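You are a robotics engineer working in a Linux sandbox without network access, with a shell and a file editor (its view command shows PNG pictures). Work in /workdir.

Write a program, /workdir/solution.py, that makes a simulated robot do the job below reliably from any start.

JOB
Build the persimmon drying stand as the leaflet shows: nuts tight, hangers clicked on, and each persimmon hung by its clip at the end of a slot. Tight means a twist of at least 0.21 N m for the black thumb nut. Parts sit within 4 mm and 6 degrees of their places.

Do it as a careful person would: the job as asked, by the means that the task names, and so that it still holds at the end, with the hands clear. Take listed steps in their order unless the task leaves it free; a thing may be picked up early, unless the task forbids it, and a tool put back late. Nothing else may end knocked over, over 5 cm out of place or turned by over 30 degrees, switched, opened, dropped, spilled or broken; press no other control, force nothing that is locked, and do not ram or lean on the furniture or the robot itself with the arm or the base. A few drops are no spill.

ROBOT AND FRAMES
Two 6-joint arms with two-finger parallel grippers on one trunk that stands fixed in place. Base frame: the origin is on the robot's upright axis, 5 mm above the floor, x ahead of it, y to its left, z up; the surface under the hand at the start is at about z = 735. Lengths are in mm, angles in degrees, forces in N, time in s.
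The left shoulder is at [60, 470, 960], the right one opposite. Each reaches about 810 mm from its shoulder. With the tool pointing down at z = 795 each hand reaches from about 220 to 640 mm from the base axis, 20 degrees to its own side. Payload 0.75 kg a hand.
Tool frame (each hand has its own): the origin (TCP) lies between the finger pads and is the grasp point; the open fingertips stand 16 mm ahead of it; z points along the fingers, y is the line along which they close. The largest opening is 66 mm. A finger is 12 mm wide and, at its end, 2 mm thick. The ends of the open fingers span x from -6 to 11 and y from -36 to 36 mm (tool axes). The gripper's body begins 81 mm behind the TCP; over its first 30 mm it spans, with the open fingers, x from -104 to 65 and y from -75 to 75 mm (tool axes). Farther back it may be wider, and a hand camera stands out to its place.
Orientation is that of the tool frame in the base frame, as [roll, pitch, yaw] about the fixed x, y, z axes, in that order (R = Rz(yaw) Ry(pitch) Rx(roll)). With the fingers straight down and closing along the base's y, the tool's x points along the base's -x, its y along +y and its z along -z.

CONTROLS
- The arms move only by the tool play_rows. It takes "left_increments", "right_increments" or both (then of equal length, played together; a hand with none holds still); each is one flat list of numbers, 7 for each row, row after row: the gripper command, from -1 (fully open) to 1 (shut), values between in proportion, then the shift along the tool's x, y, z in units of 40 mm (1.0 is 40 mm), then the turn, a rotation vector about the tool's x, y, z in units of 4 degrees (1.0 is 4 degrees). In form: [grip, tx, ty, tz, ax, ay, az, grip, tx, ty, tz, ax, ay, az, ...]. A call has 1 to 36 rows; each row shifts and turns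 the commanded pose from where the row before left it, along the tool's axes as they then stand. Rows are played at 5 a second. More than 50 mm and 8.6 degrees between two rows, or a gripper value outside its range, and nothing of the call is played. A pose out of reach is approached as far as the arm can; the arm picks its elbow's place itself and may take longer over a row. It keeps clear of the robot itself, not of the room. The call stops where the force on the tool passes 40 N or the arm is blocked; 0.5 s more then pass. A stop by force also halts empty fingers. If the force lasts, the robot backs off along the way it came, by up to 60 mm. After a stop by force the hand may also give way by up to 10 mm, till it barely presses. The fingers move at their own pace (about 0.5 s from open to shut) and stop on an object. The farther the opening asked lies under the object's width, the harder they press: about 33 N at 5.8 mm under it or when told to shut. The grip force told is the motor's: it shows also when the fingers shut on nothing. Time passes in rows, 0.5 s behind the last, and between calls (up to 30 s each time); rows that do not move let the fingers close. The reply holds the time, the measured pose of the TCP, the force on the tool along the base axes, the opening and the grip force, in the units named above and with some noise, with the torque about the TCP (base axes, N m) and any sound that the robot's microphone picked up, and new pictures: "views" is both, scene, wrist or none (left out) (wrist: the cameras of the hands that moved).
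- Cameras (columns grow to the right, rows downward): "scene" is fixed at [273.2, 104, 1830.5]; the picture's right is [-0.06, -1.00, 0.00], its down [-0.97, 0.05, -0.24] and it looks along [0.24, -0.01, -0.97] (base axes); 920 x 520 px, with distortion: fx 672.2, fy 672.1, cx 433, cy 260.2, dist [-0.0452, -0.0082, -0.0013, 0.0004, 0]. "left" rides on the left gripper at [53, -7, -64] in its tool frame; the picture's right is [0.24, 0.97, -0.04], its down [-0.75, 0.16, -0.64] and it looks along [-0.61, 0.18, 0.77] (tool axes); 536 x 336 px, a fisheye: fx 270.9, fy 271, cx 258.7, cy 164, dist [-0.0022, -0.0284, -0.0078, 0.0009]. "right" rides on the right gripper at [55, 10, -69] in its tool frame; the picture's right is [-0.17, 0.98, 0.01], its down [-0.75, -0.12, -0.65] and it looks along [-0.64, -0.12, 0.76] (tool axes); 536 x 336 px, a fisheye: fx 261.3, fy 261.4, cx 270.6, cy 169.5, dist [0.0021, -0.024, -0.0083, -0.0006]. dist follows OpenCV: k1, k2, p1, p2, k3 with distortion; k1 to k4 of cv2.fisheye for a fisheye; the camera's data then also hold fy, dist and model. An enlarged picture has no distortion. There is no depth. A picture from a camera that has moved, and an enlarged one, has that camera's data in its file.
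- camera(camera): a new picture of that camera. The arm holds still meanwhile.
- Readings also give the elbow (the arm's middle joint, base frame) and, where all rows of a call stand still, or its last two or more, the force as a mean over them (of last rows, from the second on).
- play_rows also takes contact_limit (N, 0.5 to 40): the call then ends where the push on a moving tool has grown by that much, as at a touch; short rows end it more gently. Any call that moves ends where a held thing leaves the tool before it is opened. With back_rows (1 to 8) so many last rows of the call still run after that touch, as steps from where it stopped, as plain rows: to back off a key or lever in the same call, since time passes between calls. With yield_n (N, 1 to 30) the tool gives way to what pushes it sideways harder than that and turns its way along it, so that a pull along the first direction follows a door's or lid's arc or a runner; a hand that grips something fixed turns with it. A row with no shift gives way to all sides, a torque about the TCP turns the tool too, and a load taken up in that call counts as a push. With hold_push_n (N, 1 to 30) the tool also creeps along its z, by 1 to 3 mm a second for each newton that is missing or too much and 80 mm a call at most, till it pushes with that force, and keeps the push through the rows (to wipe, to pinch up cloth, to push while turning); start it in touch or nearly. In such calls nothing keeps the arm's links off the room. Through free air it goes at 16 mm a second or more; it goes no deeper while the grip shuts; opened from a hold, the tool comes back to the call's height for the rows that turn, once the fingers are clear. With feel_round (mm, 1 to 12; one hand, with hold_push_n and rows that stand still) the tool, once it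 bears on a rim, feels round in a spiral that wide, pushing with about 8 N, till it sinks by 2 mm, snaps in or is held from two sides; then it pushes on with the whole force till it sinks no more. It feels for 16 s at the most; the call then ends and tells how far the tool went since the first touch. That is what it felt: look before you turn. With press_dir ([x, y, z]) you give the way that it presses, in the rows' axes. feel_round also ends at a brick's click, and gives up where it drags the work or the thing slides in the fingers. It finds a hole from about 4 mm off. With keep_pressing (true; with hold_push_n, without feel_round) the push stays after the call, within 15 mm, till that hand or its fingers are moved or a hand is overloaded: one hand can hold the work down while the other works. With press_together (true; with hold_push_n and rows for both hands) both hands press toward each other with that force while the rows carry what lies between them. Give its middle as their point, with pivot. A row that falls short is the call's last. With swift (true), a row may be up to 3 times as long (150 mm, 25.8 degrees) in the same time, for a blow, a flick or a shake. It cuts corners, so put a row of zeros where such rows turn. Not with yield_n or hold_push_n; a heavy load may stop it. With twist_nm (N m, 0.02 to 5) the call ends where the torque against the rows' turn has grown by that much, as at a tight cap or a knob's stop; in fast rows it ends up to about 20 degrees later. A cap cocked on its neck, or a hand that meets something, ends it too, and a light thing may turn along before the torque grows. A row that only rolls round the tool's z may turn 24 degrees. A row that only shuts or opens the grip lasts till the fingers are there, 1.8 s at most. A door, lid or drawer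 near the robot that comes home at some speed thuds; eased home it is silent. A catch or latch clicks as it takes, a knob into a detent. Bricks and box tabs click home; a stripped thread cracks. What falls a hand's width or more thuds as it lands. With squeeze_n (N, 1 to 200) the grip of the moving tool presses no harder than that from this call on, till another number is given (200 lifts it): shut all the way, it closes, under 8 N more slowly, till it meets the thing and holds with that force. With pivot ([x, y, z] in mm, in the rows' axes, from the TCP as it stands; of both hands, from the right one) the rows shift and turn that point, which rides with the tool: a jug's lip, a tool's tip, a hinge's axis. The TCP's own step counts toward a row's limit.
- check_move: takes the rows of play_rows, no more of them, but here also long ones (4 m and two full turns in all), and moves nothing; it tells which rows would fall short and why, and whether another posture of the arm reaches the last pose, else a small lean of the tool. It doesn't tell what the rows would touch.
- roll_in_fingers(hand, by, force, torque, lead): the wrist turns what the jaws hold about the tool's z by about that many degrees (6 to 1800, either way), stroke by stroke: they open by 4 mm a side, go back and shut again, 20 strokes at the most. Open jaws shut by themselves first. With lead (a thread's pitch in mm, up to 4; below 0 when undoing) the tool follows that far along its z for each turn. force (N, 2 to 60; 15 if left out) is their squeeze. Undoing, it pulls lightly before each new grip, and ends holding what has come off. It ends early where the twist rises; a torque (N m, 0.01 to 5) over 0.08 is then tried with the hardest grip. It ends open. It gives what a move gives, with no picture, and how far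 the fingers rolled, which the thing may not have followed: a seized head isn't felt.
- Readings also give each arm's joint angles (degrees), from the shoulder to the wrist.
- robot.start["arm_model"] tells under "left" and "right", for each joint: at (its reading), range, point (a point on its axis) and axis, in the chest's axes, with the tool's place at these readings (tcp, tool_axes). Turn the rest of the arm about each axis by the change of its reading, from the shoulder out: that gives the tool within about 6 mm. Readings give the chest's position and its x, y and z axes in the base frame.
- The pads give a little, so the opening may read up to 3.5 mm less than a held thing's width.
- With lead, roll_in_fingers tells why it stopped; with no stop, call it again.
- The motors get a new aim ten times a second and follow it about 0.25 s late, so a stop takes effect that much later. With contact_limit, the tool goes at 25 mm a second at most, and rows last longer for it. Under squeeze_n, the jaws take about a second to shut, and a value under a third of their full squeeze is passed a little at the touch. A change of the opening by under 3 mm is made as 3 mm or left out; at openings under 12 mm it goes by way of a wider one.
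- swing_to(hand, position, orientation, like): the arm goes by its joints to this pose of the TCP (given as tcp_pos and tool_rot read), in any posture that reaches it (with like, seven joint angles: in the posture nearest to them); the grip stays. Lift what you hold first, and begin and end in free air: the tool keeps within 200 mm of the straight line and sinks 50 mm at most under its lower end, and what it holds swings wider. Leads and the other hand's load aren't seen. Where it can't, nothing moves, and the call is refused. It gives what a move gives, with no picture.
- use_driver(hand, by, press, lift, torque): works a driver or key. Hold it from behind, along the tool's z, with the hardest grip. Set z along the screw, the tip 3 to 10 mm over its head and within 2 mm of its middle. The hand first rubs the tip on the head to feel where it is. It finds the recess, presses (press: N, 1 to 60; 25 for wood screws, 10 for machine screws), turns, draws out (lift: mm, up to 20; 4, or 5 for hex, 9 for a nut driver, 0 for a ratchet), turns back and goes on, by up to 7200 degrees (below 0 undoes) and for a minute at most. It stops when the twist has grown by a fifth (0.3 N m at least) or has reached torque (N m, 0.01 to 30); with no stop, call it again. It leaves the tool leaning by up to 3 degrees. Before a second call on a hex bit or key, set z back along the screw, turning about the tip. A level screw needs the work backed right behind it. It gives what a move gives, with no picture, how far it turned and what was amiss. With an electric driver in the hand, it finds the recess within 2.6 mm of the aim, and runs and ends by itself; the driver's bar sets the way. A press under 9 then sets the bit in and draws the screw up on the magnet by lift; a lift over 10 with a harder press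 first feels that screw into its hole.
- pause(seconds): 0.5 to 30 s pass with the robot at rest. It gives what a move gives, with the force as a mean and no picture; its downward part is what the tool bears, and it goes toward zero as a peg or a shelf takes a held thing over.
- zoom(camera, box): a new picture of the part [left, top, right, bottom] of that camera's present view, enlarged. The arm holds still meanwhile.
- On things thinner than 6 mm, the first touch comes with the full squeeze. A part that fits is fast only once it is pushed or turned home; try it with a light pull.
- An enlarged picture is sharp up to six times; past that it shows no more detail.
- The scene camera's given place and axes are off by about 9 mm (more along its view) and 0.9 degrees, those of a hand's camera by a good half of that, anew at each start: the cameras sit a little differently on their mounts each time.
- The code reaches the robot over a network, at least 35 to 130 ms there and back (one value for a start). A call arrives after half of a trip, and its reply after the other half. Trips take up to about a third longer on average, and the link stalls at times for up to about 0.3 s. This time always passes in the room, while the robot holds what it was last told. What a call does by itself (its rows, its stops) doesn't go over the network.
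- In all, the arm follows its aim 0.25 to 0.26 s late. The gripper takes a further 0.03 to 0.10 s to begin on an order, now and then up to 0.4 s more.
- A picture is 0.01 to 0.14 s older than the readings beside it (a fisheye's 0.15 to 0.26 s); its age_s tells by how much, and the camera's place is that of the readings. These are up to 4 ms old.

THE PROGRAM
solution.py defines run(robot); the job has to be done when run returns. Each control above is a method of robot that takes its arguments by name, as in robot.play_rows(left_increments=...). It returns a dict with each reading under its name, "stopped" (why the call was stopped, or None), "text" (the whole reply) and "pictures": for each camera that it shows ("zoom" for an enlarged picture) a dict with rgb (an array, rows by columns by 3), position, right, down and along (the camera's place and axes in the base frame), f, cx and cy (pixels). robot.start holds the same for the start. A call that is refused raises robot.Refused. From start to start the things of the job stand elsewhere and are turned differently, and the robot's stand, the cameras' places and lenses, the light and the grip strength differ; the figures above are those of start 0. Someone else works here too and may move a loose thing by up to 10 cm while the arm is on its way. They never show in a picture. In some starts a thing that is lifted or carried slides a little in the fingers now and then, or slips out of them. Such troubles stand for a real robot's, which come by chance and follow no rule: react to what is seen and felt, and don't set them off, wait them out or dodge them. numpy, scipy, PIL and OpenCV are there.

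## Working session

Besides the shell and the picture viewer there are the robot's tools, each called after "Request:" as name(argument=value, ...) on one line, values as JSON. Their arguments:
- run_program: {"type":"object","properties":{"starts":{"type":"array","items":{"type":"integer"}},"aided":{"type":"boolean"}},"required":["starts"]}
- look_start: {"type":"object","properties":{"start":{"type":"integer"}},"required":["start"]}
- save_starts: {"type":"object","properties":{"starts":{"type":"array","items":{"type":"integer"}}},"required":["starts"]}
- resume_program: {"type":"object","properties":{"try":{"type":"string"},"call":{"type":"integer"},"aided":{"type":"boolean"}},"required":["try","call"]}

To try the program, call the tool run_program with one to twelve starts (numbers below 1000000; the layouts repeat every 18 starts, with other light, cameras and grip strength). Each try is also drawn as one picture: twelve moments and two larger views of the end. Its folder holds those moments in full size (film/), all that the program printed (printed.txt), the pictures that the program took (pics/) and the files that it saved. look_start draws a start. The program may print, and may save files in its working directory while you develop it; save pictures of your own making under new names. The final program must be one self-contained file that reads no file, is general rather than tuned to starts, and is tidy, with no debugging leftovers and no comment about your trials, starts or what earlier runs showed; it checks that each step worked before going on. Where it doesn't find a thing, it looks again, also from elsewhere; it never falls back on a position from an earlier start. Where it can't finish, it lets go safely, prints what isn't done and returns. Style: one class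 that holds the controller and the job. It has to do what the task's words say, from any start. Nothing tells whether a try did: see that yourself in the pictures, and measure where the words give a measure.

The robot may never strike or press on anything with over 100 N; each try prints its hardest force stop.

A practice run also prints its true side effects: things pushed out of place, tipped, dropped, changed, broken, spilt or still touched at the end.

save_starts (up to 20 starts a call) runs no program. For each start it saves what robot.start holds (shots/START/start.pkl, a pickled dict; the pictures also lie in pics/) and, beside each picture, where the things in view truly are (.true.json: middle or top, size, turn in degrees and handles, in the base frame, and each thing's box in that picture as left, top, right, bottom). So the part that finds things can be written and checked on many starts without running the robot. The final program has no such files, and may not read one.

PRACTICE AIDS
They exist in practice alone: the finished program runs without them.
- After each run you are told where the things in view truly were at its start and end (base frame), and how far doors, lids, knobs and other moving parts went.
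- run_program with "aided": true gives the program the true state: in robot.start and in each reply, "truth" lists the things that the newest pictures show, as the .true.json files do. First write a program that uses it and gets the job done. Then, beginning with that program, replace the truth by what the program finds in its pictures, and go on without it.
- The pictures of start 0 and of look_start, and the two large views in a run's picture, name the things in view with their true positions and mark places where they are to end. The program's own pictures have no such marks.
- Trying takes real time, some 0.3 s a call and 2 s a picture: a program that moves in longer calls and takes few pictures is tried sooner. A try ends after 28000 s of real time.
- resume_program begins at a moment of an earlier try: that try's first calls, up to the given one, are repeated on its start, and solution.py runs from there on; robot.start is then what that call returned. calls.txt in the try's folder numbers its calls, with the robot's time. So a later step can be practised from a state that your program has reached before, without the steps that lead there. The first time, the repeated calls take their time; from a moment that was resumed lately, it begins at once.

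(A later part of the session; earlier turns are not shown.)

```bash
cd /workdir; cat src/60_moving.py; cat tools/win
```

```text
    # ---- moving

    def opening(self, hand):
        return self.reply[hand + '_opening']

    def note(self, reply):
        self.reply = reply
        self.clicked |= any(sound in str(reply.get('heard')) for sound in ('snap', 'click'))
        self.joints = {hand: backward(hand, read_pose(reply, hand)) for hand in SIDE}

    def play(self, aims, swiftest=8.3, **options):
        """Commands a list of joint angles for each given hand, one for each row."""
        paths = {hand: [forward(hand, self.aim[hand])] for hand in aims}
        for row in zip(*aims.values()):
            steps = [(path, path[-1], forward(hand, q)) for (hand, path), q in zip(paths.items(), row)]
            count = 1 + int(max(max(np.divide(gap(A, B), (48, swiftest))) for _, A, B in steps))
            for path, A, B in steps:
                path += [blend(A, B, (i + 1) / count) for i in range(count)]
        rows = {hand: [[self.jaws[hand], *D[:3, 3] / 40, *turn_of(D) / 4] for D in np.linalg.solve(path[:-1], path[1:])]
                for hand, path in paths.items()}
        for first in range(0, max(map(len, rows.values())), 36):
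            self.note(self.robot.play_rows(**options, **{hand + '_increments': np.ravel(rows[hand][first:first + 36]).tolist()
                                                         for hand in aims}))
            if self.reply['stopped']:
                self.aim.update({hand: self.joints[hand] for hand in aims})
                raise RuntimeError(f"the arm was stopped: {self.reply['stopped']}")
        self.aim.update({hand: aims[hand][-1] for hand in aims})

    def anchor(self, hand):
        """Rows count from the last command; this makes it a known one, at which the arm rests."""
        aim = self.joints[hand] + self.slack[hand].mean(0) * burden(hand, self.joints[hand])
        T = forward(hand, aim)
        orientation = Rotation.from_matrix(T[:3, :3]).as_euler('xyz', degrees=True).tolist()
        with suppress(self.robot.Refused):
            self.note(self.robot.swing_to(hand=hand, position=T[:3, 3].tolist(), orientation=orientation,
                                          like=self.reply[hand + '_joint angles']))
            self.aim[hand] = aim

    def lag(self, hand, q):
        return np.choose(self.sense[hand], self.slack[hand]) * burden(hand, q)

    def learn(self, hand, moved):
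        """Notes how far the joints that have just moved freely stay behind their command."""
        q = self.joints[hand]
        error = (self.aim[hand] - q - self.lag(hand, q)) / burden(hand, q)
        self.slack[hand][self.sense[hand], range(6)] += moved * np.clip(error, -1, 1) * [0.1, 0.35, 0.15, 0.05, 0.05, 0.05]

    def lead(self, hand, path):
        """Commands that take the joints along a path in spite of their friction; each catches up before it turns back."""
        turns = np.asarray(path) - self.joints[hand]
        first = turns[(np.abs(turns) > STIR).argmax(0), range(6)]
        self.sense[hand] = np.where(np.abs(first) > STIR, first > 0, self.sense[hand])
        q, behind = self.joints[hand], 0
        aims = [q + self.lag(hand, q)]
        for following in path:
            moving = (np.abs(following - q) > STIR + behind) | ((following > q) == self.sense[hand])
            behind = 0.45 * (behind + moving * np.abs(following - q))
            self.sense[hand], q = np.where(moving, following > q, self.sense[hand]), np.where(moving, following, q)
            aims.append(q + self.lag(hand, q))
        return aims

    def swing(self, hand, stations, pace=34.0):
        """Goes by the joints through stations, starting and ending softly, and comes to rest."""
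        stations = np.array([self.joints[hand], *stations])
        fine = np.concatenate([stations[:1]] + [np.linspace(a, b, 2 + int(np.abs(b - a).max() / 4))[1:]
                                                for a, b in zip(stations, stations[1:])])
        poses = [forward(hand, q) for q in fine]
        rows = np.cumsum([0] + [max(np.divide(gap(A, B), (pace, pace / 5.5))) + 1e-6 for A, B in zip(poses, poses[1:])])
        count = int(rows[-1]) + 4
        speed = np.minimum(np.minimum(np.arange(count) + 0.5, count - 0.5 - np.arange(count)) / 3, 1)
        progress = np.cumsum(speed) / speed.sum() * rows[-1]
        aims = self.lead(hand, np.column_stack([np.interp(progress, rows, angles) for angles in fine.T]))
        self.play({hand: aims + aims[-1:] * 2})
        self.learn(hand, np.abs(aims[-1] - aims[-4]) > 3 * STIR)

    def parking(self, hand):
        return backward(hand, pose((150, 260 * SIDE[hand], TABLE_HEIGHT + 290), tool_axes(-65 * SIDE[hand])))

    def glide(self, hand, T, pace=14.0):
        """Goes straight to a pose."""
        stations = [self.angles(hand, blend(self.where(hand), T, t)) for t in (0.25, 0.5, 0.75, 1)]
        self.swing(hand, np.clip(stations, *STOPS), pace)

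    def miss(self, hand, T, keys):
        """How far points that ride with the hand are from where a pose of the hand would put them."""
        return carry(T, keys) - carry(self.where(hand), keys)

    def nudge(self, hand, T, keys):
        """One small step toward a pose, caring most for some points of the tool and sparing the sticky shoulder."""
        q, care = self.joints[hand], np.array([1, 1, 0.6]) / np.sqrt(len(keys))
        slopes = [jacobian(hand, q, point) for point in carry(forward(hand, q), keys)]
        rows = [care[:, None] * J[:3] for J in slopes] + [0.5 * slopes[0][3:]]
        errors = [*(care * self.miss(hand, T, keys)), 0.5 * turn_of(T @ inverse(self.where(hand))), np.zeros(6)]
        for reluctance in (0.5, 50):
            damping = np.diag([0.3, reluctance, 0.3, 0.1, 0.1, 0.1])
            step = 0.85 * np.linalg.lstsq(np.vstack(rows + [damping]), np.concatenate(errors), rcond=None)[0]
            if (step[1] > 0) == self.sense[hand][1] or abs(step[1]) > 0.35:
                break
        lag = self.lag(hand, q)
        self.sense[hand] = np.where(np.abs(step) > STIR, step > 0, self.sense[hand])
        self.play({hand: [self.aim[hand] + step + REVERSAL * (self.lag(hand, q) - lag)]})
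        self.learn(hand, (self.joints[hand] - q) * (2 * self.sense[hand] - 1) > STIR)

    def settle(self, hand, T, keys=(PAD,), tolerance=1.0):
        for _ in range(8):
            if np.linalg.norm(self.miss(hand, T, keys), axis=1).max() < tolerance:
                return
            self.nudge(hand, T, keys)

    def creep(self, hand, T, keys, back=UP, tolerance=0.7):
        """Comes to a pose from one side in small steps, starting over from a little way back till it arrives in line."""
        for attempt in range(30):
            miss = self.miss(hand, T, keys)
            left = -(miss @ back).mean()
            if left < 0.8 and np.linalg.norm(np.cross(miss, back), axis=1).max() < tolerance * (1 + attempt / 20):
                return
            self.nudge(hand, shifted(T, (5 if left < -0.8 else left - np.clip(left / 2, 0.5, 4)) * back), keys)

    def push(self, hand, T, most, wiggle=0.0, least=0.0, deepest=4.0):
        """Sinks to a pose, pressing harder while it is held up, with a force between least and most at the end.

        Gives how far above the pose it stops.
        """
        self.sense[hand] = (self.angles(hand, shifted(T, -UP)) > self.angles(hand, T)).astype(int)
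        lag = np.where([0, 1, 1, 0, 1, 0], self.lag(hand, self.joints[hand]), self.slack[hand].mean(0))
        self.clicked = False
        force, step, left = 0.0, 2.5, self.where(hand)[2, 3] - T[2, 3]
        for _ in range(40):
            height, q = left, self.angles(hand, shifted(T, max(left - step, min(left - 1.5, -1)) * UP))
            shakes = [turn(a * UP) @ X * wiggle for a in range(0, 360, 60) if wiggle and force > 4 and left > 2]
            self.play({hand: [q + lag + give(hand, q, shake - force * UP) for shake in (*shakes, 0)]})
            left = self.where(hand)[2, 3] - T[2, 3]
            stalled = height - left < 0.5
            if left < -deepest or self.clicked or stalled and force >= (least if left < 1.5 else most):
                break
            force = min(force + 3, most) if stalled else max(force - 2 * max(height - left - step, 0), 0)
            step = np.clip(1.5 * (height - left), 2, 5)
        self.play({hand: [self.joints[hand] + lag]})
        return left

    def roll(self, hand, angle, pace=15.0):
        """Turns the wrist alone. Gives the twist with which the tool then bears on what it holds."""
        aims = self.aim[hand] + np.outer(np.linspace(0, angle, int(abs(angle) / pace) + 2)[1:], np.eye(6)[5])
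        self.sense[hand][5] = angle > 0
        self.play({hand: aims}, swiftest=24)
        return self.reply[hand + '_wrist_torque'][2]

    def set_jaws(self, hand, opening, squeeze=200):
        self.jaws[hand] = float(np.clip(1 - opening / 33, -1, 1))
        self.play({hand: [self.aim[hand]] * 3}, squeeze_n=squeeze)

    def load(self, hand):
        return next((name for name in self.known() if self.parent[name] == hand), None)

    def obstacles(self, without=(), hand=None):
        """The solids in a hand's way: the robot's plinth, the parts and the other hand."""
        bodies = [PLINTH, *self.bodies([name for name in self.known() if name not in without])]
        return bodies + (self.bodies([OTHER[hand]]) + [(PALM + BRACKET, self.where(OTHER[hand]))] if hand else [])

    def room(self, obstacles, points, far=30.0):
        return min(distance(obstacles, points, far), points[:, 2].min() - self.where('table')[2, 3])

    def raised(self, hand, q, height):
        """The posture with the hand at least that high over the table, drawn in if the arm is too short."""
        T = forward(hand, q)
        T[2, 3] = max(T[2, 3], TABLE_HEIGHT + height)
        wrist = T[:3, 3] - LINKS[4, 0] * T[:3, 2] - SHOULDER[hand]
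        T[:2, 3] -= max(np.linalg.norm(wrist[:2]) - np.sqrt(598**2 - wrist[2]**2), 0) * unit(wrist[:2])
        return np.clip(backward(hand, T), *LIMITS)

    def travel(self, hand, goal):
        """Goes to a posture on the lowest of some arched ways that keeps clear of everything, with its load level."""
        load, start = self.load(hand), self.joints[hand]
        points, obstacles = hull_of(self.opening(hand)), self.obstacles([load], hand)
        if load:
            points = np.concatenate([points, carry(self.sized(self.local[load]), SKINS[kind_of(load)])])

        def room_at(q):
            return self.room(obstacles, carry(self.where(hand, {hand: q}), points))

        ends = [(forward(hand, q), room_at(q)) for q in (start, goal)]
        lowest = 150 * (gap(ends[0][0], ends[1][0])[0] > 80)
        best, chosen = -np.inf, None
        for first, second in sorted(product((lowest, 210, 280, 340), repeat=2), key=sum):
            stations = [start, self.raised(hand, start, first), self.raised(hand, goal, second), goal]
            way = [q for a, b in zip(stations, stations[1:]) for q in np.linspace(a, b, 2 + int(np.abs(b - a).max() / 2.5))[1:]]
            if load:
                way = [levelled(hand, q, up) for q, up in zip(way, np.linspace(*(T[2, :3] for T, _ in ends), len(way)))]
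            spare = np.inf
            for q in way:
                wanted = min(25, *(room - 1 + 0.15 * gap(forward(hand, q), T)[0] for T, room in ends))
                spare = min(spare, room_at(q) - wanted)
                if spare < best:
                    break
            if spare > best:
                best, chosen = spare, way
            if best > 0:
                break
        self.swing(hand, chosen, 26.0 if load else 36.0)

    def park(self, hand):
        if gap(forward(hand, self.joints[hand]), forward(hand, self.parking(hand)))[0] > 25:
            self.travel(hand, self.parking(hand))

#!/bin/bash
# win RUN t0 t1 : log lines between two robot times
/workdir/tools/lg /workdir/runs/$1/log.txt | awk -v a=$2 -v b=$3 '{ if (match($0,/\|[0-9]+ /)) t=substr($0,RSTART+1,RLENGTH-2)+0; if (t>=a && t<=b) print }' | grep -v -E "REPLY|CK trouble|refreshed"
```

```bash
cd /workdir; cat src/70_handling.py
```

```text
    # ---- handling parts

    def look(self, names, cameras, focus=None, margin=8.0):
        """Takes pictures of the first part, or of some points, and fits all the parts. Gives those that fit.

        Where the first one doesn't, the other cameras are asked too.
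        """
        focus = self.point(names[0], SKINS[kind_of(names[0])]) if focus is None else focus
        pictures, seen = [], False
        for group in (cameras, [camera for camera in (*SIDE, 'scene') if camera not in cameras]):
            if group and not seen:
                pictures += [picture for camera in group for picture in self.snap(camera, focus, margin)]
                seen = bool(self.follow(names[0], pictures))
        return names[:seen] + [name for name in names[1:] if self.follow(name, pictures)]

    def watch(self, hand, points, berth=45.0, slant=75.0):
        """Takes a hand to where its camera sees some points between its open fingers, at about that slant, if it can."""
        points = np.atleast_2d(points)
        target, eye = points.mean(0), self.local[hand + ' camera'][:3, 3]
        obstacles, hull, options = [BACKDROP, *self.obstacles((), hand)], hull_of(66), []
        for skew, lean, reach in product(range(-150, 151, 15), (-30, -15, 0, 15, 25, 35), (200, 240, 280, 330, 400)):
            R = tool_axes(heading_of(target - SHOULDER[hand]) + skew, lean)
            T = pose(target - R @ (eye - reach * unit(eye)), R)
            cost = strain(self.angles(hand, T)) + abs(lean + 40 - slant) / 25 + (skew / 150)**4 + self.dislike(T)
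            options.append((cost + abs(reach - 1.3 * np.ptp(points, axis=0).max()) / 200, len(options), T))
        best, chosen = np.inf, None
        for cost, _, T in sorted(options):
            if cost < best and self.room(obstacles, carry(T, hull), berth) >= berth:
                camera = carry(T, eye)
                hits = cast([(solids, shifted(S, -camera)) for solids, S in obstacles], unit(points - camera))[0]
                cost += 10 * np.mean(hits < np.linalg.norm(points - camera, axis=1) - 20)
                if cost < best:
                    best, chosen = cost, T
        if chosen is not None:
            self.set_jaws(hand, 66)
            self.travel(hand, self.angles(hand, chosen))
        return chosen is not None

    def effort(self, hand, tools, shift):
        """How awkward it is for a hand to take poses, to back out of them and to shift them; endless where it can't."""
        lean, bank = np.degrees(np.arccos(np.clip(-tools[..., 2, 2], -1, 1))), np.abs(tools[..., 2, 1])
        lowest = (tools[..., 2, :3] @ HAND_CORNERS.T).min(-1) + tools[..., 2, 3]
        fair = (lean < 73) & (bank < 0.6) & (lowest > self.where('table')[2, 3] + 0.6)
        total = np.where(fair, (lean / 55)**2 + 12 * bank**2 + self.dislike(tools), np.inf)
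        for before, after in ((pose(), pose()), (pose(), BACK_OFF), (pose(shift), pose())):
            fair = np.isfinite(total)
            total[fair] += strain(self.angles(hand, before @ tools[fair] @ after))
        return total

    def ways(self, kind):
        return grips(kind, round(self.scale, 2))

    def crowding(self, obstacles, T, width):
        """How narrowly a hand that opens round a part clears other things at a pose; endless if it doesn't."""
        points = carry(T, hull_of(min(width + GAPE, 66)))
        palm, fingers = (self.room(obstacles, piece) for piece in np.split(points, [len(PALM_SKIN)]))
        return np.inf if min(palm, fingers) < 0.5 else 3 / (fingers + 1) + 8 * ramp(palm, 28, 0)**2

    def dislike(self, tools):
        """After setbacks some orientations of the tool count for less, so that a step is tried in other ways."""
        return 0.4 * min(self.setbacks, 3) * (3 - (tools[..., :3, :3] * self.whim).sum((-2, -1)))

    def plan(self, name, goals, entry, handicaps=None):
        """The best hand, grip, width and last tool pose that take a part to a goal by way of a shift from it, or None.

        Goals with handicaps are stopovers to choose from; a goal without is final and needs a proper grip.
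        """
        kind, obstacles, options = kind_of(name), self.obstacles([name]), []
        holder = self.parent[name] if self.parent[name] in SIDE else None
        if holder:
            tools, widths, costs = inverse(self.local[name])[None], [self.opening(holder)], np.zeros(1)
        else:
            tools, widths, costs = self.ways(kind)
        if handicaps is None:
            costs, handicaps = np.where([self.is_proper(kind, tool) for tool in tools], costs, np.inf), np.zeros(1)
        starts, goals = self.where(name) @ tools, np.reshape(goals, (-1, 1, 4, 4)) @ twins(kind)
        for hand in [holder] if holder else SIDE:
            first = costs if holder else costs + 0.3 * self.effort(hand, starts, LIFT)
            for j in () if holder else np.flatnonzero(np.isfinite(first)):
                first[j] += self.crowding(obstacles, starts[j], widths[j])
            choices = np.flatnonzero(np.isfinite(handicaps)), np.arange(goals.shape[1]), np.flatnonzero(np.isfinite(first))
            sizes = [len(choice) for choice in choices]
            if min(sizes):
                sample = self.random.choice(np.prod(sizes), min(np.prod(sizes), 100000), replace=False)
                i, twin, j = (choice[index] for choice, index in zip(choices, np.unravel_index(sample, sizes)))
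                ends = goals[i, twin] @ tools[j]
                roll = self.angles(hand, ends)[:, 5] - self.angles(hand, starts)[j, 5]
                total = first[j] + 0.7 * self.effort(hand, ends, entry) + handicaps[i]
                total += (roll / (150 if kind == 'persimmon' else 300))**4
                options += [(total[k], hand, j[k], ends[k]) for k in np.flatnonzero(np.isfinite(total))]
        best, chosen = np.inf, None
        for total, hand, j, end in sorted(options, key=lambda option: option[0])[:2000]:
            if total > best - 0.8:
                break
            total += self.crowding(obstacles, end, widths[j])
            if total < best:
                best, chosen = total, (hand, tools[j], widths[j], end)
        return chosen

    def is_proper(self, kind, grip):
        """A nut has to lie on the axis of the wrist that turns it; hangers go by their knobs, persimmons by their clips."""
        (x, y, z), lean = carry(grip, PAD * UP) / self.scale, 180 - tilt_of(grip)
        return {'nut': lean < 3.5 and np.hypot(x, y) < 2.2 and 5.5 < z < 14,
                'hanger': lean < 47 and z > PLATE_TOP,
                'persimmon': z > HEAD_LOW}.get(kind, True)

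    def grasp(self, name, hand, grip, width):
        """Closes a hand on a part."""
        self.park(OTHER[hand])
        self.set_jaws(hand, width + GAPE)
        self.travel(hand, self.angles(hand, self.where(name) @ grip @ BACK_OFF))
        self.doubt(name, 1.5 * ON_TABLE)
        if not self.look([name], [hand]):
            self.forget(name)
            raise RuntimeError(f'the {name} is not where it was')
        T = self.where(name) @ grip
        if gap(self.where(hand), T @ BACK_OFF)[0] > 8:
            self.glide(hand, T @ BACK_OFF)
        self.glide(hand, T @ pose(-5 * UP))
        self.settle(hand, T)
        self.set_jaws(hand, 0, (CLIP_SQUEEZE if width < 30 else FRUIT_SQUEEZE) if kind_of(name) == 'persimmon' else 200)
        if not -5 < self.opening(hand) - width < 3:
            self.let_go(hand, width)
            self.forget(name)
            raise RuntimeError(f'the fingers did not close on the {name}')
        held = inverse(self.where(hand)) @ self.where(name)
        held[1, 3] -= (held @ grip)[1, 3]
        self.put(name, hand, held, 1.0)
        self.fumbles = 0

    def check_load(self, hand, *others):
        """Sees how the part sits in the hand, and where other parts in the same view are."""
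        name = self.load(hand)
        self.doubt(name, IN_HAND)
        if self.opening(hand) < 6 or name not in self.look([name, *others], [hand]):
            raise RuntimeError(f'the {name} has slipped')

    def find_load(self, hand):
        """Looks for a part that may have swung far round or slid far down in the fingers. Tells if it was found."""
        name, pad, rated = self.load(hand), carry(self.where(hand), PAD), []
        around = pad + 70 * np.vstack([np.eye(3), -np.eye(3)])
        self.watch(OTHER[hand], pad - 15 * UP, 90.0)
        pictures = [picture for camera in (*SIDE, 'scene') for picture in self.snap(camera, around)]
        memory = self.remember()
        slips = [pose(PAD, turn(angle * Y)) @ pose(-PAD) for angle in sorted(range(-100, 101, 20), key=abs)]
        for slip in slips + [pose(-fall * self.where(hand)[2, :3]) for fall in (12, 24, 36, 48)]:
            self.put(name, hand, slip @ self.local[name], 1.0)
            self.doubt(name, SLIP)
            rated.append((self.fit([name], pictures), -len(rated), self.remember()))
            self.recall(memory)
        self.recall(max(rated)[-1])
        return max(rated)[0] > 0

    def let_go(self, hand, width):
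        self.set_jaws(hand, width + GAPE)
        self.glide(hand, self.where(hand) @ BACK_OFF)

    def release(self, hand, parent, *others):
        """Leaves the held part where it is, as a piece of its parent, and sees that it stays there."""
        name = self.load(hand)
        self.put(name, parent, inverse(self.where(parent)) @ self.where(name), 1.8)
        self.way_out[hand] = 60 * UP
        self.let_go(hand, self.opening(hand))
        self.doubt('sole', ON_TABLE)
        if name not in self.look([name, *others], [*SIDE, 'scene']):
            self.forget(name)
            raise RuntimeError(f'the {name} has not stayed where it was put')

    def nearest(self, name, goal):
        """Of the poses at a goal that look alike, the one nearest to a part's own."""
        off = yaw_of(inverse(goal) @ self.where(name))
        return goal @ flat_pose(0, 0, 0, off - wrap(off, PERIOD[kind_of(name)]))

    def tool_for(self, hand, goal):
        """The pose of the hand that puts its part at a goal."""
        name = self.load(hand)
        return self.nearest(name, goal) @ inverse(self.local[name])

    def carry_over(self, name, plan, entry):
        """Picks a part up and takes it to the way into its goal, unless it shifts in the fingers. Tells if it got there."""
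        hand, grip, width, end = plan
        if self.load(hand) != name:
            self.grasp(name, hand, grip, width)
            self.glide(hand, shifted(self.where(hand), LIFT), 8.0)
            self.check_load(hand)
            if np.greater(gap(self.local[name] @ grip @ pose(PAD), pose(PAD)), (6, 8)).any():
                return False
        self.park(OTHER[hand])
        self.travel(hand, np.clip(self.angles(hand, shifted(end @ inverse(self.local[name] @ grip), entry)), *STOPS))
        return True

    def set_down(self, name, choices, parent='table'):
        """Moves a part to the best of some places, given in batches with their handicaps."""
        places, handicaps = map(np.concatenate, zip(*choices))
        for _ in range(PATIENCE):
            plan = self.plan(name, places, LIFT, handicaps)
            if not plan:
                break
            if self.carry_over(name, plan, LIFT):
                hand, grip, _, end = plan
                self.check_load(hand)
                T = self.tool_for(hand, end @ inverse(grip))
                if gap(T, end)[1] < 10:
                    self.glide(hand, shifted(T, 6.5 * UP))
                    self.settle(hand, shifted(T, 0.5 * UP), tolerance=1.3)
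                    self.release(hand, parent)
                    return
        if self.parent[name] not in SIDE:
            self.forget(name)
        raise RuntimeError(f'the {name} cannot be moved')

    def lay_on_sole(self, name, point):
        self.set_down(name, [([self.seat('sole', *point)], [0])], 'sole')

    def others(self, name):
        """Points all over the other parts."""
        return np.vstack([self.point(other, SKINS[kind_of(other)]) for other in self.known() if other != name])

    def spots(self, name, roll=0, reserved=()):
        """Free places on the table for a part that is rolled by that much, and handicaps for crowded and far ones."""
        kind, draws = kind_of(name), self.random.uniform((260, -505, 0, 0), (625, 505, 0, 360), (4000, 4))
        places = self.where('table') @ np.array([flat_pose(*draw) for draw in draws]) @ self.resting(kind, roll)
        rim = self.scale * some_of(SKINS[kind], 80) @ places[:, :2, :3].transpose(0, 2, 1) + places[:, None, :2, 3]
        room = KDTree(np.vstack([self.others(name), *reserved, FENCE])[:, :2]).query(rim, distance_upper_bound=80)[0].min(1)
        way = np.linalg.norm(places[:, :2, 3] - self.where(name)[:2, 3], axis=1)
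        free = np.flatnonzero(room > 16)[:700]
        return places[free], (60 / (room + 1) + way / 200 + roll / 15)[free]

    def bring_nearer(self, name, goal, entry, tried):
        """Takes a part to the next stopover on its easiest way to a goal, from grip to grip and from hand to hand."""
        kind, others = kind_of(name), KDTree(self.others(name))
        rolls = [roll for roll in RESTS[kind] if roll < tilt_of(self.where(name)) + 50] or RESTS[kind]
        places, handicaps = map(np.concatenate, zip(*(self.spots(name, roll, tried) for roll in rolls)))
        tools, widths, costs = self.ways(kind)
        ends, obstacles = goal @ twins(kind)[:, None] @ tools, self.obstacles([name])
        last = np.array([self.effort(hand, ends, entry) for hand in SIDE])
        holding = np.where([self.is_proper(kind, tool) for tool in tools], last.min(1), np.inf)
        for i, j in np.argwhere(np.isfinite(holding)):
            holding[i, j] += self.crowding(obstacles, ends[last[i, :, j].argmin(), j], widths[j])
        touching = np.array([[self.effort(hand, place @ tools, LIFT) for hand in SIDE] for place in places])
        for place, efforts in zip(places, touching):
            fair = np.isfinite(efforts).any(0)
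            palms = carry(place, tools[fair, :3] @ (0, 0, -110, 1))
            efforts[:, fair] += 20 * ramp(others.query(palms, distance_upper_bound=105)[0], 105, 65)
        for _ in range(4):
            onward = handicaps + STOPOVER + (touching + costs + holding).min((1, 2))
            holding = np.minimum(holding, (touching + onward[:, None, None]).min(0))
        self.set_down(name, [(places, onward)])

    def make_room(self, name):
        """Sets aside a small part that lies so near to this one that it may keep the fingers off."""
        points = self.point(name, SKINS[kind_of(name)])
        for other in (*self.known('hanger'), *self.known('persimmon'), *self.known('nut')):
            if other != name and self.parent[other] == 'table' and distance(self.bodies([other]), points) < 15:
                self.set_down(other, [self.spots(other)])
                return

    def within_reach(self, kind, goal, entry, spoken_for=()):
        """A loose part of a kind, and the plan that takes it to a goal. One that is held or has fallen comes first."""
        tried = []
        while len(tried) < 7:
            loose = [name for name in self.known(kind) if name not in (*self.fitted.values(), *spoken_for)]
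            loose.sort(key=lambda name: (self.parent[name] not in SIDE, gap(self.where(name), goal)[0]))
            loose = [name for name in loose if self.parent[name] in SIDE or tilt_of(self.where(name)) > 15][:1] or loose
            if not loose:
                raise RuntimeError(f'no {kind} is to be seen')
            for name in loose:
                if plan := self.plan(name, goal, entry):
                    return name, plan
            if self.setbacks % 3 == 2 and self.parent[loose[0]] not in SIDE:
                self.make_room(loose[0])
            tried.append(self.point(loose[0], SKINS[kind]))
            self.bring_nearer(loose[0], goal, entry, tried)
        raise RuntimeError(f'no {kind} can be brought to its place')

    def fetch(self, step, entry):
        """Brings a loose part to the place of a step, shifted by entry. Gives the part and the hand that holds it."""
        for _ in range(PATIENCE):
            name, plan = self.within_reach(step[0], self.place(*step), entry)
            if self.carry_over(name, plan, entry):
                return name, plan[0]
        raise RuntimeError(f'the {name} keeps shifting in the fingers')
```

```bash
cd /workdir; cat src/85_steps.py src/90_run.py
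```

```text
    def lay_out(self):
        """A nut has to be turned from straight above, which an arm can only do near by: brings sole and nuts there."""
        self.face('sole', 90)
        if np.greater(gap(self.where('sole'), self.towing_way()[-1]), (30, 6)).any():
            self.tow()
        posts = [(SHAPES['post'], self.sized(self.place('post', side))) for side in (-1, 1)]
        if distance(posts, self.point('beam', SKINS['beam'])) < 7:
            self.lay_on_sole('beam', (0, 60, SOLE_TOP))
        nuts = []
        for side in (-1, 1):
            goal = self.seat('sole', side * SPAN, 0, STAND_TOP)
            nuts.append(self.within_reach('nut', goal, 30 * UP, nuts)[0])
        self.fitted['sole',] = 'sole'

    def line_up(self, hand, step, height, *others):
        """Brings the held part to a height over its place by sight of it and of others. Gives the hand's last pose."""
        name, keys = self.load(hand), KEYS[step[0]]
        self.doubt('sole', ON_TABLE)
        self.check_load(hand, *others)
        self.glide(hand, shifted(self.tool_for(hand, self.place(*step)), (height + 7) * UP))
        self.doubt(name, 0.3 * IN_HAND)
        seen = [part for key in keys
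                for part in self.look([name, *others], [hand, OTHER[hand]], self.point(name, key) - np.outer((0, 20), UP), 25)]
        if not set(seen) & set(others):
            raise RuntimeError(f'the place for the {name} is not to be seen')
        T = self.tool_for(hand, self.place(*step))
        self.creep(hand, shifted(T, height * UP), carry(self.sized(self.local[name]), keys))
        return T

    def set_post(self, side):
        step, depth = ('post', side), self.scale * TENON
        name, hand = self.fetch(step, (depth + 20) * UP)
        self.watch(OTHER[hand], carry(self.place(*step), list(product((-11, 11), (-11, 11), [0]))), 60.0, slant=60.0)
        if self.push(hand, self.line_up(hand, step, depth + 1.5, 'sole'), 21, wiggle=2.5, least=12) > 3:
            raise RuntimeError(f'the {name} does not go into its socket')
        self.release(hand, 'sole', 'sole')
        self.confirm(step, name)

    def mount_beam(self):
        step, depth, posts = ('beam',), self.scale * STUD, self.known('post')
        name, hand = self.fetch(step, (depth + 22) * UP)
        self.watch(OTHER[hand], self.point(self.fitted['post', -SIDE[hand]], STUD_TOP * UP))
        if self.push(hand, self.line_up(hand, step, depth + 1.5, *posts, 'sole'), 18, wiggle=2.0, least=9) > 3:
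            raise RuntimeError('the beam does not go over the studs')
        self.release(hand, 'sole', 'sole', *posts)
        self.face(name, 90)
        self.confirm(step, name)

    def nut_height(self, side, name):
        """Looks how far a nut stands over the beam."""
        post = self.fitted['post', side]
        self.doubt(name, [0.2, 0.2, 1, 0.3, 0.3, 3])
        self.doubt('sole', ON_TABLE)
        if name not in self.look([name, post, 'beam'], SIDE, self.point(name, (0, 0, 0)), 30):
            raise RuntimeError(f'the {name} is not on its stud')
        return (inverse(self.seat('beam', z=BEAM_TOP)) @ self.where(name))[2, 3]

    def start_nut(self, side):
        step, depth, post = ('nut', side), self.scale * (STUD - BEAM_TOP), self.fitted['post', side]
        name, hand = self.fetch(step, (depth + 20) * UP)
        self.roll(hand, -36 * ((self.joints[hand][5] + STROKE / 2) // 36))
        self.watch(OTHER[hand], self.point(post, STUD_TOP * UP), 85.0)
        T = self.line_up(hand, step, depth + 1.5, post, 'beam')
        if not self.is_proper('nut', inverse(self.local[name])):
            raise RuntimeError(f'the {name} is askew in the fingers')
        self.push(hand, shifted(T, (depth - 3) * UP), 3)
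        press = give(hand, self.joints[hand], -4 * UP)
        self.play({hand: [self.aim[hand] + press]})
        before = self.nut_height(side, name)
        self.roll(hand, STROKE / 2 - self.joints[hand][5], 8.0)
        self.play({hand: [self.aim[hand] - 1.5 * press]})
        with suppress(RuntimeError):
            if before - self.nut_height(side, name) > 0.4:
                self.put(name, post, inverse(self.where(post)) @ self.where(name), 0.5)
                self.fitted[step] = name
                return
        self.roll(hand, -STROKE - 4, 8.0)
        raise RuntimeError(f'the {name} was not seen to catch the thread, and has been turned back')

    def tighten_nut(self, side):
        name, hand = self.fitted['nut', side], 'left' if side > 0 else 'right'
        tools = [tool for tool, _, cost in zip(*self.ways('nut')) if not cost and self.is_proper('nut', tool)]
        for _ in range(12):
            self.set_jaws(hand, 45)
            T = min((self.where(name) @ tool for tool in tools), key=lambda T: (self.angles(hand, T)[5] + 166) % 360)
            grip = inverse(self.where(name)) @ T
            if gap(self.where(hand), T)[0] > 10:
                self.travel(hand, self.angles(hand, T @ BACK_OFF))
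                self.watch(OTHER[hand], self.point(name, (0, 0, 0)), 85.0)
                self.glide(hand, T)
            self.roll(hand, self.angles(hand, T)[5] - self.joints[hand][5], 23.0)
            self.roll(hand, 0)
            free = 360 / LEAD * (self.nut_height(side, name) - 1.5)
            self.settle(hand, self.where(name) @ grip, [(0, -15, PAD[2]), (0, 15, PAD[2])], 0.9)
            self.set_jaws(hand, 0)
            held = inverse(self.where(hand)) @ self.where(name)
            twist = self.roll(hand, np.clip(free, 0, STROKE / 2 - self.joints[hand][5]))
            while twist < TIGHT and self.joints[hand][5] < STROKE / 2 - 8:
                twist = self.roll(hand, np.clip((TIGHT + 0.05 - twist) / 0.03, 2, 12))
                if twist > TIGHT:
                    twist = np.mean([twist] + [self.roll(hand, 0) for _ in range(3)])
            self.local[name] = self.local[name] @ flat_pose(0, 0, 0, yaw_of(inverse(self.where(name)) @ self.where(hand) @ held))
            if twist >= TIGHT:
                self.let_go(hand, self.opening(hand))
                if self.nut_height(side, name) > 1.5:
                    raise RuntimeError(f'the {name} has jammed')
                self.fitted['twist', side] = name
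                return
        raise RuntimeError(f'the {name} does not get tight')

    def click_hanger(self, notch):
        step, depth = ('hanger', notch), self.scale * (PLATE_LOW + BEAM_TOP - NOTCH_FLOOR)
        name, hand = self.fetch(step, (depth + 20) * UP)
        self.watch(OTHER[hand], carry(self.place(*step), PLATE_LOW * UP))
        self.push(hand, self.line_up(hand, step, depth, 'beam'), 27, wiggle=3.5, least=27, deepest=6)
        if not self.clicked:
            raise RuntimeError(f'the {name} has not clicked')
        self.release(hand, 'beam', 'beam')
        self.face(name, 0)
        self.confirm(step, name)

    def hang_persimmon(self, notch, end):
        step, hanger = ('persimmon', notch, end), self.fitted['hanger', notch]
        out = end * self.where(hanger)[:3, 0]
        entry = self.scale * (68 * out + 28 * UP)
        name, (hand, grip, width, _) = self.within_reach('persimmon', self.place(*step), entry)
        if self.load(hand) != name and gap(self.where(name), self.place(*step))[0] < 25:
            self.grasp(name, hand, grip, width)
            stations = [(-1.8, -0.3)]
        else:
            name, hand = self.fetch(step, entry)
            stations = [(40, 3.2), (24, 3.2), (6, 2.2), (-0.8, -0.3)]
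        self.way_out[hand] = 45 * out
        self.watch(OTHER[hand], self.point(hanger, [(end * x, 0, PLATE_TOP) for x in (SLOT_END, HANGER_END)]), 90.0)
        for way, height in stations:
            self.doubt('sole', 0.5 * ON_TABLE)
            self.doubt(name, IN_HAND)
            focus = np.vstack([self.point(name, SKINS['persimmon']), self.point(hanger, (0, 0, PLATE_TOP))])
            if len(self.look([name, hanger], SIDE, focus, 15)) < 2 and way > 30:
                raise RuntimeError(f'the {name} or its slot is not to be seen')
            T = shifted(self.tool_for(hand, self.place(*step)), way * out + height * UP)
            if way > 30:
                self.glide(hand, T)
            else:
                self.creep(hand, T, carry(self.sized(self.local[name]), KEYS['persimmon']), out, 1.5)
        self.release(hand, hanger, hanger)
        self.confirm(step, name)

    def inspect(self):
        """Looks at each persimmon once more; one that has left its place counts as not hung."""
        for step in (step for step in STEPS if step[0] == 'persimmon'):
            name, hand = self.fitted[step], 'left' if step[1] >= 0 else 'right'
            self.park(OTHER[hand])
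            self.watch(hand, self.point(name, [(0, 0, 25), (0, 0, HEAD_TOP)]), 90.0)
            self.doubt('sole', ON_TABLE)
            self.doubt(name, [2, 0.3, 0.3, 1, 1, 1])
            del self.fitted[step]
            if name not in self.look([name, self.parent[name]], [hand, 'scene'], margin=25):
                self.forget(name)
                raise RuntimeError(f'the {name} no longer hangs in its slot')
            self.confirm(step, name)
        self.fitted['inspection',] = None

    def withdraw(self, hand):
        """Takes a hand out of the work, with the loose part that it may hold."""
        self.anchor(hand)
        name, gripping = self.load(hand), self.jaws[hand] > 0.99 and self.opening(hand) > 6
        if name and not gripping:
            self.forget(name)
        if gripping and not name:
            self.set_jaws(hand, self.opening(hand) + GAPE)
        way, self.way_out[hand] = self.way_out[hand], 60 * UP
        if self.where(hand)[2, 3] < TABLE_HEIGHT + 230:
            self.glide(hand, shifted(self.where(hand), way if self.load(hand) else 60 * UP), 8.0)

    def put_aside(self, name):
        choices = [self.spots(name, roll) for roll in {0, *RESTS[kind_of(name)]}]
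        self.set_down(name, [(shifted(places, fall * UP), handicaps + fall) for places, handicaps in choices for fall in (0, 12)])

    def recover(self):
        """Gets the hands clear and the parts known again. A part that a hand cannot get right is set down."""
        self.fumbles += 1
        for hand in SIDE:
            self.withdraw(hand)
        for hand in SIDE:
            if self.load(hand) and (not self.find_load(hand) or self.fumbles > 3):
                self.put_aside(self.load(hand))
        self.refresh()

    def attempt(self, action, *arguments):
        """Tells if an action went through, and prints why if it didn't."""
        try:
            action(*arguments)
        except (RuntimeError, LookupError, ValueError, cv2.error, self.robot.Refused) as trouble:
            print(f'{action.__name__}: {trouble}')
            return False
        return True

    def pending(self):
        return [step for step in STEPS if step not in self.fitted]

    def build(self):
        """Takes the steps in their order, and leaves the hands empty and clear."""
        actions = dict(survey=self.survey, sole=self.lay_out, post=self.set_post, beam=self.mount_beam,
                       nut=self.start_nut, twist=self.tighten_nut, hanger=self.click_hanger,
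                       persimmon=self.hang_persimmon, inspection=self.inspect)
        failures = []
        while self.pending() and failures.count(step := self.pending()[0]) < PATIENCE:
            self.setbacks, self.whim = failures.count(step), tool_axes(self.random.uniform(0, 360), self.random.uniform(-40, 40))
            if not self.attempt(actions[step[0]], *step[1:]):
                failures.append(step)
                while not self.attempt(self.recover) and failures.count(step) < PATIENCE:
                    failures.append(step)
        for hand in SIDE:
            if self.load(hand):
                self.attempt(self.put_aside, self.load(hand))
            self.attempt(self.park, hand)
        for step in self.pending():
            print('Not done:', *step)


def run(robot):
    StandBuilder(robot).build()
```

```bash
cd /workdir; cat src/50_seeing.py
```

```text
    # ---- seeing

    def snap(self, camera, points, margin=10.0):
        """An enlarged picture of these points, in a list that is empty if they are out of view."""
        lens = self.lenses[camera]
        size = np.array(lens['rgb'].shape[1::-1])
        points = carry(inverse(self.where(camera + ' camera')), np.atleast_2d(points))
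        points = points[in_view(lens, points) & (unit(points)[:, 2] > 0.7)]
        if not len(points):
            return []
        pixels = project(lens, points)
        border = np.clip(margin * lens['f'] / np.linalg.norm(points, axis=1, keepdims=True), 12, 45)
        low, high = (pixels - border).min(0), (pixels + border).max(0)
        grow = np.maximum(size[1] / 5 - (high - low), 0) / 2
        corners = [int(v) for v in (*np.maximum(low - grow, 0), *np.minimum(high + grow, size - 1))]
        picture = dict(self.robot.zoom(camera=camera, box=corners)['pictures']['zoom'])
        picture.update(camera=camera + ' camera', joints=dict(self.joints), table=self.hues[camera],
                       openings={hand: self.opening(hand) for hand in SIDE},
                       light=max(np.percentile(picture['rgb'][::4, ::4].max(-1), 80), 90))
        self.drift(self.joints)
        return [picture]

    def measure(self, names, picture, root, within, shrink):
        """Yields the marks of each body: how the whitened state moves them, the edges near them and their weights."""
        joints, scenery = picture['joints'], self.scenery(picture)
        camera, sway = self.where(picture['camera'], joints), self.twists(picture['camera'], joints)
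        for name in names:
            for solids, T in self.bodies([name], picture):
                marks = outline(picture, solids, inverse(camera) @ T, scenery, most=100 + 200 // len(names))
                points, count = marks['points'], len(marks['points'])
                if count < 12:
                    continue
                depth, density = points[:, 2:], picture['f'] / points[:, 2]
                slope = np.column_stack([marks['across'], -(marks['across'] * points[:, :2] / depth).sum(1)])
                slope, points = density[:, None] * slope @ camera[:3, :3].T, carry(camera, points)
                slopes = np.hstack([slope, np.cross(points, slope)]) @ (self.twists(name, joints) - sway)
                slopes[:, 0] = (slope * (points - T[:3, 3])).sum(1) / self.scale * (name not in SIDE)
                slopes = slopes @ root
                faceted = (marks['sides'] == ORANGE).any(1) & (marks['sides'] != WHITE).all(1)
                noise = np.maximum(0.7, (0.2 if name in SIDE else 0.35 + 0.45 * faceted) * density)
                span = np.percentile(np.minimum(3 * np.linalg.norm(slopes, axis=1), within * density), 80)
                span = max(min(span, 130) * shrink, 4 * np.median(noise))
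                where, strength = edges_near(picture, marks, span)
                yield dict(slopes=slopes, where=where, strength=strength, weight=np.full(count, min(0.3, 25 / count)),
                           wide=np.maximum(span / 3, noise), narrow=np.maximum(span / 12 * (shrink > 0), noise),
                           border=marks['sides'][:, 0] != marks['sides'][:, 1])

    def fit(self, names, pictures, within=80.0, least=0.5, head_start=0.0):
        """Fits the edges of parts or fingers to pictures, and updates the filter if they fit. Gives how well, or 0."""
        memory = self.remember()
        root = np.linalg.cholesky(self.covariance + 1e-10 * np.eye(len(self.covariance)))
        moved = head_start / np.diag(root)
        for shrink in (1, 0.35, 0.12, 0) if within > 5 else (1, 0.4, 0):
            found = [m for picture in pictures for m in self.measure(names, picture, root, within, shrink)]
            if not found:
                self.recall(memory)
                return 0
            m = {key: np.concatenate([one[key] for one in found]) for key in found[0]}
            effect = m['slopes'] * (np.sqrt(m['weight']) / m['narrow'])[:, None]
            sizes, axes = np.linalg.eigh(effect.T @ effect)
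            axes = axes[:, sizes >= min(0.003, sizes[-1])]
            starts = self.random.normal(size=(30 if shrink == 1 and within > 5 else 1, axes.shape[1]))
            starts[0] = moved @ axes
            state, information, met = match_edges(m['slopes'] @ axes, m['where'] + (m['slopes'] @ moved)[:, None],
                                                  m['strength'], m['weight'], m['wide'], m['narrow'], starts)
            self.correct(root @ (axes @ state - moved))
            moved = axes @ state
        weight = m['weight'] * np.where(m['border'], 1, 0.2)
        quality = met @ weight / (weight.sum() + 0.5)
        if quality < least or moved @ moved > 30 + len(state):
            self.recall(memory)
            return 0
        gained = root @ axes
        self.covariance -= gained @ (np.eye(len(state)) - np.linalg.inv(information)) @ gained.T
        self.covariance = (self.covariance + self.covariance.T) / 2
        return quality

    def follow(self, name, pictures):
        """Fits a part that most likely is where it was, but may have slid. Gives how well, or 0."""
        memory, root = self.remember(), self.root(name)
        still = self.fit([name], pictures, least=0.45)
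        if still > 0.86:
            return still
        kept = self.remember()
        self.recall(memory)
        self.doubt(root, SLIP if self.parent[root] in SIDE else JOLT)
        moved = self.fit([name], pictures, least=max(still + 0.06, 0.6))
        if not moved:
            self.recall(kept)
        return moved or still

    def view(self, picture):
        """From the base frame to that of a picture's camera."""
        return inverse(self.where(picture['camera'], picture['joints']))

    def in_sight(self, name, picture):
        """Whether most of a part would show in a picture."""
        T = self.view(picture) @ self.sized(self.where(name))
        points = carry(T, some_of(SKINS[kind_of(name)], 80))
        own, first = (cast(bodies, unit(points))[0] for bodies in ([(SHAPES[kind_of(name)], T)], self.scenery(picture)))
        return np.mean(in_view(picture, points) & (first > np.minimum(own, np.linalg.norm(points, axis=1)) - 3)) > 0.6

    def coloured(self, kind, pictures, points):
        """Which points have a kind's colour in the pictures, and for each picture which of the points it shows."""
        views = [(picture, carry(self.view(picture), points)) for picture in pictures]
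        shown = np.array([in_view(*view) for view in views])
        like = np.array([likeness(picture, colours_at(picture, project(picture, there)[None], 2)[0], SHAPES[kind][0]['material'])
                         for picture, there in views])
        likely = (shown * like).sum(0) > 0.25 * shown.sum(0)
        for row, (picture, there) in zip(shown, views):
            row &= likely
            row[row] = cast(self.scenery(picture), unit(there[row]))[0] > np.linalg.norm(there[row], axis=1)
        return (shown * like).sum(0) > 0.6 * shown.sum(0), shown

    def candidates(self, kind, pictures, area, attitudes):
        """Poses within an area of the table at which a kind's outline shows in the pictures, the likeliest first."""
        solids, extent = SHAPES[kind], np.ptp(SKINS[kind], axis=0)
        views, found = [self.view(picture) for picture in pictures], []
        for attitude in attitudes:
            reach = max(3.0, 0.04 * (np.abs(attitude[:2, :3]) @ extent).max())
            base = self.sized(self.where('table') @ attitude)
            grid = np.array(list(product(*(np.arange(a, b, 1.7 * reach) for a, b in area.T), [0.0])))
            core = carry(base, solids[0]['middle'])
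            if attitude is not attitudes[0] and carry(attitude, self.scale * SKINS[kind])[:, 2].min() > 10:
                on_sole = np.abs(carry(inverse(self.where('sole')), grid + core)) < self.scale * SKINS['sole'].max(0)
                grid = grid[on_sole[:, :2].all(1)]
            if not len(grid):
                continue
            coloured, shown = self.coloured(kind, pictures, grid + core)
            grid, shown = grid[coloured], shown[:, coloured]
            tiles, period = np.floor(grid / (20 * reach)), PERIOD[kind] if tilt_of(attitude) < 1 else 360
            for tile in np.unique(tiles, axis=0):
                spots, shows = grid[(tiles == tile).all(1)], shown[:, (tiles == tile).all(1)]
                middle = spots.mean(0)
                worth = [row.mean()**2 * picture['f'] / np.linalg.norm(carry(view, middle + core))
                         for row, picture, view in zip(shows, pictures, views)]
                for yaw in range(0, period, 9 if extent.max() > 100 else 18):
                    turned = flat_pose(0, 0, 0, yaw) @ base
                    score, count = np.zeros(len(spots)), 20
                    for i in np.argsort(worth)[-min(4, np.count_nonzero(worth)):]:
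                        picture, view = pictures[i], views[i]
                        marks = outline(picture, solids, view @ shifted(turned, middle), most=70)
                        border = (marks['sides'] == AIR).any(1)
                        if border.sum() < 8:
                            continue
                        there = marks['points'][border, None] + (spots - middle) @ view[:3, :3].T
                        step = reach * picture['f'] / there[..., 2].mean()
                        pixels, across = project(picture, there), step * marks['across'][border, None]
                        before, after = (colours_at(picture, pixels + s * across, step / 2) for s in (-1, 1))
                        seen = in_view(picture, there) & shows[i]
                        fitting = fitness(picture, before, after, marks['sides'][border])
                        score += (seen * contrast(before, after)**3 * fitting).sum(0)
                        count += seen.sum(0)
                    score /= count
                    found += [(score[i], flat_pose(*spots[i], yaw) @ attitude) for i in np.argsort(-score)[:8]]
        found.sort(key=lambda item: -item[0])
        chosen = []
        for score, T in found:
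            if score > 0.25 and len(chosen) < 30 * len(attitudes) and all(
                    gap(T, other)[0] > 12 or abs(tilt_of(T) - tilt_of(other)) > 1 for other in chosen):
                chosen.append(T)
        return [T for T in chosen if self.is_vacant(kind, self.where('table') @ T)]

    def resting(self, kind, roll, height=0.0):
        """The pose of a part that lies at a height over the origin, rolled about its x axis."""
        R = turn(roll * X)
        middle, low = R @ SHAPES[kind][0]['middle'], (SKINS[kind] @ R[2]).min()
        return pose(self.scale * np.array([*-middle[:2], height - low]), R)

    def search(self, names, pictures, area=WORK_AREA, guesses=(), fallen=False):
        """Looks in the pictures for parts of one kind, laid out or fallen on the table or the stand. Tells if it found all."""
        kind, names, rated = kind_of(names[0]), list(names), []
        attitudes, length = [flat_pose(0, 0, self.scale * SOLE_TOP * (kind == 'post'))], np.ptp(SKINS[kind][:, 0])
        spreads = [(ON_TABLE * max(4.0, 0.03 * length), 0)]
        if fallen and kind in ROLLS:
            heights = (0, SOLE_TOP, STAND_TOP)[:1 + len(self.known('sole')) * (1 + (('beam',) in self.fitted))]
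            attitudes += [self.resting(kind, *how) for how in product((0, *ROLLS[kind]), heights)][1:]
            spreads.append((np.array([5, 5, 6, 9, 9, 6]), 0.05))

        def rate(starts):
            for start, (spread, handicap) in product(starts, spreads):
                memory = self.remember()
                self.put(names[0], 'table', start, spread)
                if quality := self.fit(names[:1], pictures, least=0.5 + handicap):
                    found = self.local[names[0]]
                    rated.append((quality - handicap - 0.06 * (kind == 'beam' and tilt_of(found) > 45), found, spread))
                self.recall(memory)
            rated.sort(key=lambda item: -item[0])

        rate([inverse(self.where('table')) @ T for T in guesses if self.is_vacant(kind, T)])
        rate(self.candidates(kind, pictures, area, attitudes)[:3 + 2 * len(names) + len(attitudes)])
        if fallen and rated:
            spot = flat_pose(*carry(self.sized(rated[0][1]), SHAPES[kind][0]['middle'])[:2], 0, yaw_of(rated[0][1]))
            rate([spot @ pose(slide * length * X) @ upright for slide in (-0.08, 0, 0.08) for upright in attitudes[:2]])
        for _, T, spread in rated:
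            place = self.where('table') @ T
            borne = self.room(self.obstacles(), carry(self.sized(place), SKINS[kind])) < 7
            if names and borne and self.is_vacant(kind, place):
                self.put(names[0], 'table', T, spread)
                if self.fit(names[:1], pictures):
                    names.pop(0)
                else:
                    del self.parent[names[0]]
        return not names

    def is_vacant(self, kind, T):
        """Whether a part could be at a pose for the others that are known; only the posts reach into their block."""
        core = SHAPES[kind][0]['middle']
        others = [name for name in self.known() if {kind, kind_of(name)} != {'post', 'block'}]
        return distance(self.bodies(others), carry(self.sized(T), core + 0.6 * (SKINS[kind] - core))) > 0

    def overview(self):
        """Pictures of the whole work area by the scene camera."""
        xs, ys = np.linspace(*WORK_AREA[:, 0], 3), np.linspace(*WORK_AREA[:, 1], 4)
        areas = [WORK_AREA] + [np.array([xs[i:i + 2], ys[j:j + 2]]).T for i, j in product(range(2), range(3))]
        return [picture for area in areas
                for picture in self.snap('scene', list(product(*np.linspace(*area, 9).T, [TABLE_HEIGHT])), 50)]

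    def survey(self):
        """Finds all parts, and calibrates cameras and arms on them."""
        for hand in SIDE:
            self.anchor(hand)
            self.swing(hand, [self.parking(hand)])
        overview, pictures = self.overview(), []
        self.put('scene camera', None, self.local['scene camera'], [1, 1, 1, 0.1, 0.1, 0.1])
        self.put('table', None, self.local['table'])
        self.search_missing(overview)
        self.doubt_everything()
        for hand, side in SIDE.items():
            for i, (x, y, height, heading, lean, bank) in enumerate(SURVEY):
                view = pose((x, side * y, TABLE_HEIGHT + height), tool_axes(side * heading, lean, side * bank))
                self.swing(hand, [backward(hand, view)])
                if i < 2:
                    pictures += self.snap(hand, carry(self.where(hand), [(0, -33, 8), (0, 33, 8)]), 20)
                    self.fit([hand], pictures[-1:])
                pictures += self.snap(hand, list(product(*np.linspace(*WORK_AREA, 20).T, [TABLE_HEIGHT])))
                self.fit(self.known(), pictures[-1:])
            self.swing(hand, [self.parking(hand)])
        self.fit(self.known(), overview[:1], least=0.3)
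        self.sort_out(overview + pictures)
        self.fitted['survey',] = None
        self.refresh()

    def search_missing(self, pictures):
        for kind in COUNT:
            missing = [name for name in self.parts if kind_of(name) == kind and name not in self.parent]
            seats = [self.seat(block, x, 0, SOLE_TOP) for block in self.known('block') for x in (-32, 32) if kind == 'post']
            if missing:
                self.search(missing, pictures, guesses=seats)

    def sort_out(self, pictures):
        """Fits everything afresh to all pictures at once, and replaces the finds that they don't bear out."""
        self.doubt_everything()
        head_start = self.corrections.copy()
        for name in [*self.parts, *SIDE]:
            head_start[self.slot[name]] = 0
        self.fit([*self.known(), *SIDE], pictures, within=5, head_start=head_start)
        self.covariance *= 4
        for name in self.known():
            memory = self.remember()
            confirmed = self.fit([name], pictures, within=3)
            self.recall(memory)
            if not confirmed:
                self.forget(name)
        self.search_missing(pictures)

    def refresh(self):
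        """Sees whether all loose things still are where they were, and finds again those that are not."""
        hands = [hand for hand in SIDE if not self.load(hand)]
        for hand in hands:
            self.park(hand)
        pictures = self.overview()
        for name in self.parts:
            lying = name in self.known() and self.parent[name] not in SIDE
            loose = lying and (name == 'sole' or name not in self.fitted.values())
            if loose and self.in_sight(name, pictures[0]) and not self.follow(name, pictures):
                self.forget(name)
            if name not in self.parent:
                self.find(name, pictures, hands)

    def find(self, name, overview, hands):
        """Looks for a lost part from close by, first under where it was last, and then all over the table."""
        last = self.last_seen.get(name, flat_pose(*HOME, TABLE_HEIGHT))
        guesses = [shifted(last, -fall * UP) for fall in range(0, 60, 12) if last[2, 3] - fall > TABLE_HEIGHT + 10]
        guesses += [self.place(*step) for step in self.pending()[:1] if step[0] == kind_of(name) != 'sole']
        sweep = sorted(product((290, 480, 650), range(-440, 441, 220)), key=lambda xy: np.linalg.norm(xy - last[:2, 3]))
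        for spot in np.array([last[:2, 3], *sweep]) + self.random.uniform(-25, 25, 2):
            area, pictures = np.clip([spot - 125, spot + 125], *WORK_AREA), []
            points = np.array(list(product(*np.linspace(*area, 5).T, [TABLE_HEIGHT + 30])))
            for hand in sorted(hands, key=lambda hand: -SIDE[hand] * spot[1]):
                if self.watch(hand, points, 60.0, self.random.uniform(15, 45)):
                    pictures += self.snap(hand, np.vstack([points, carry(last, SKINS[kind_of(name)])]), 40)
            pictures += [picture for picture in overview if in_view(picture, carry(self.view(picture), points)).mean() > 0.3]
            if self.search([name], pictures, area, guesses, fallen=True):
                self.face(name, yaw_of(last))
                return
            guesses = []
```

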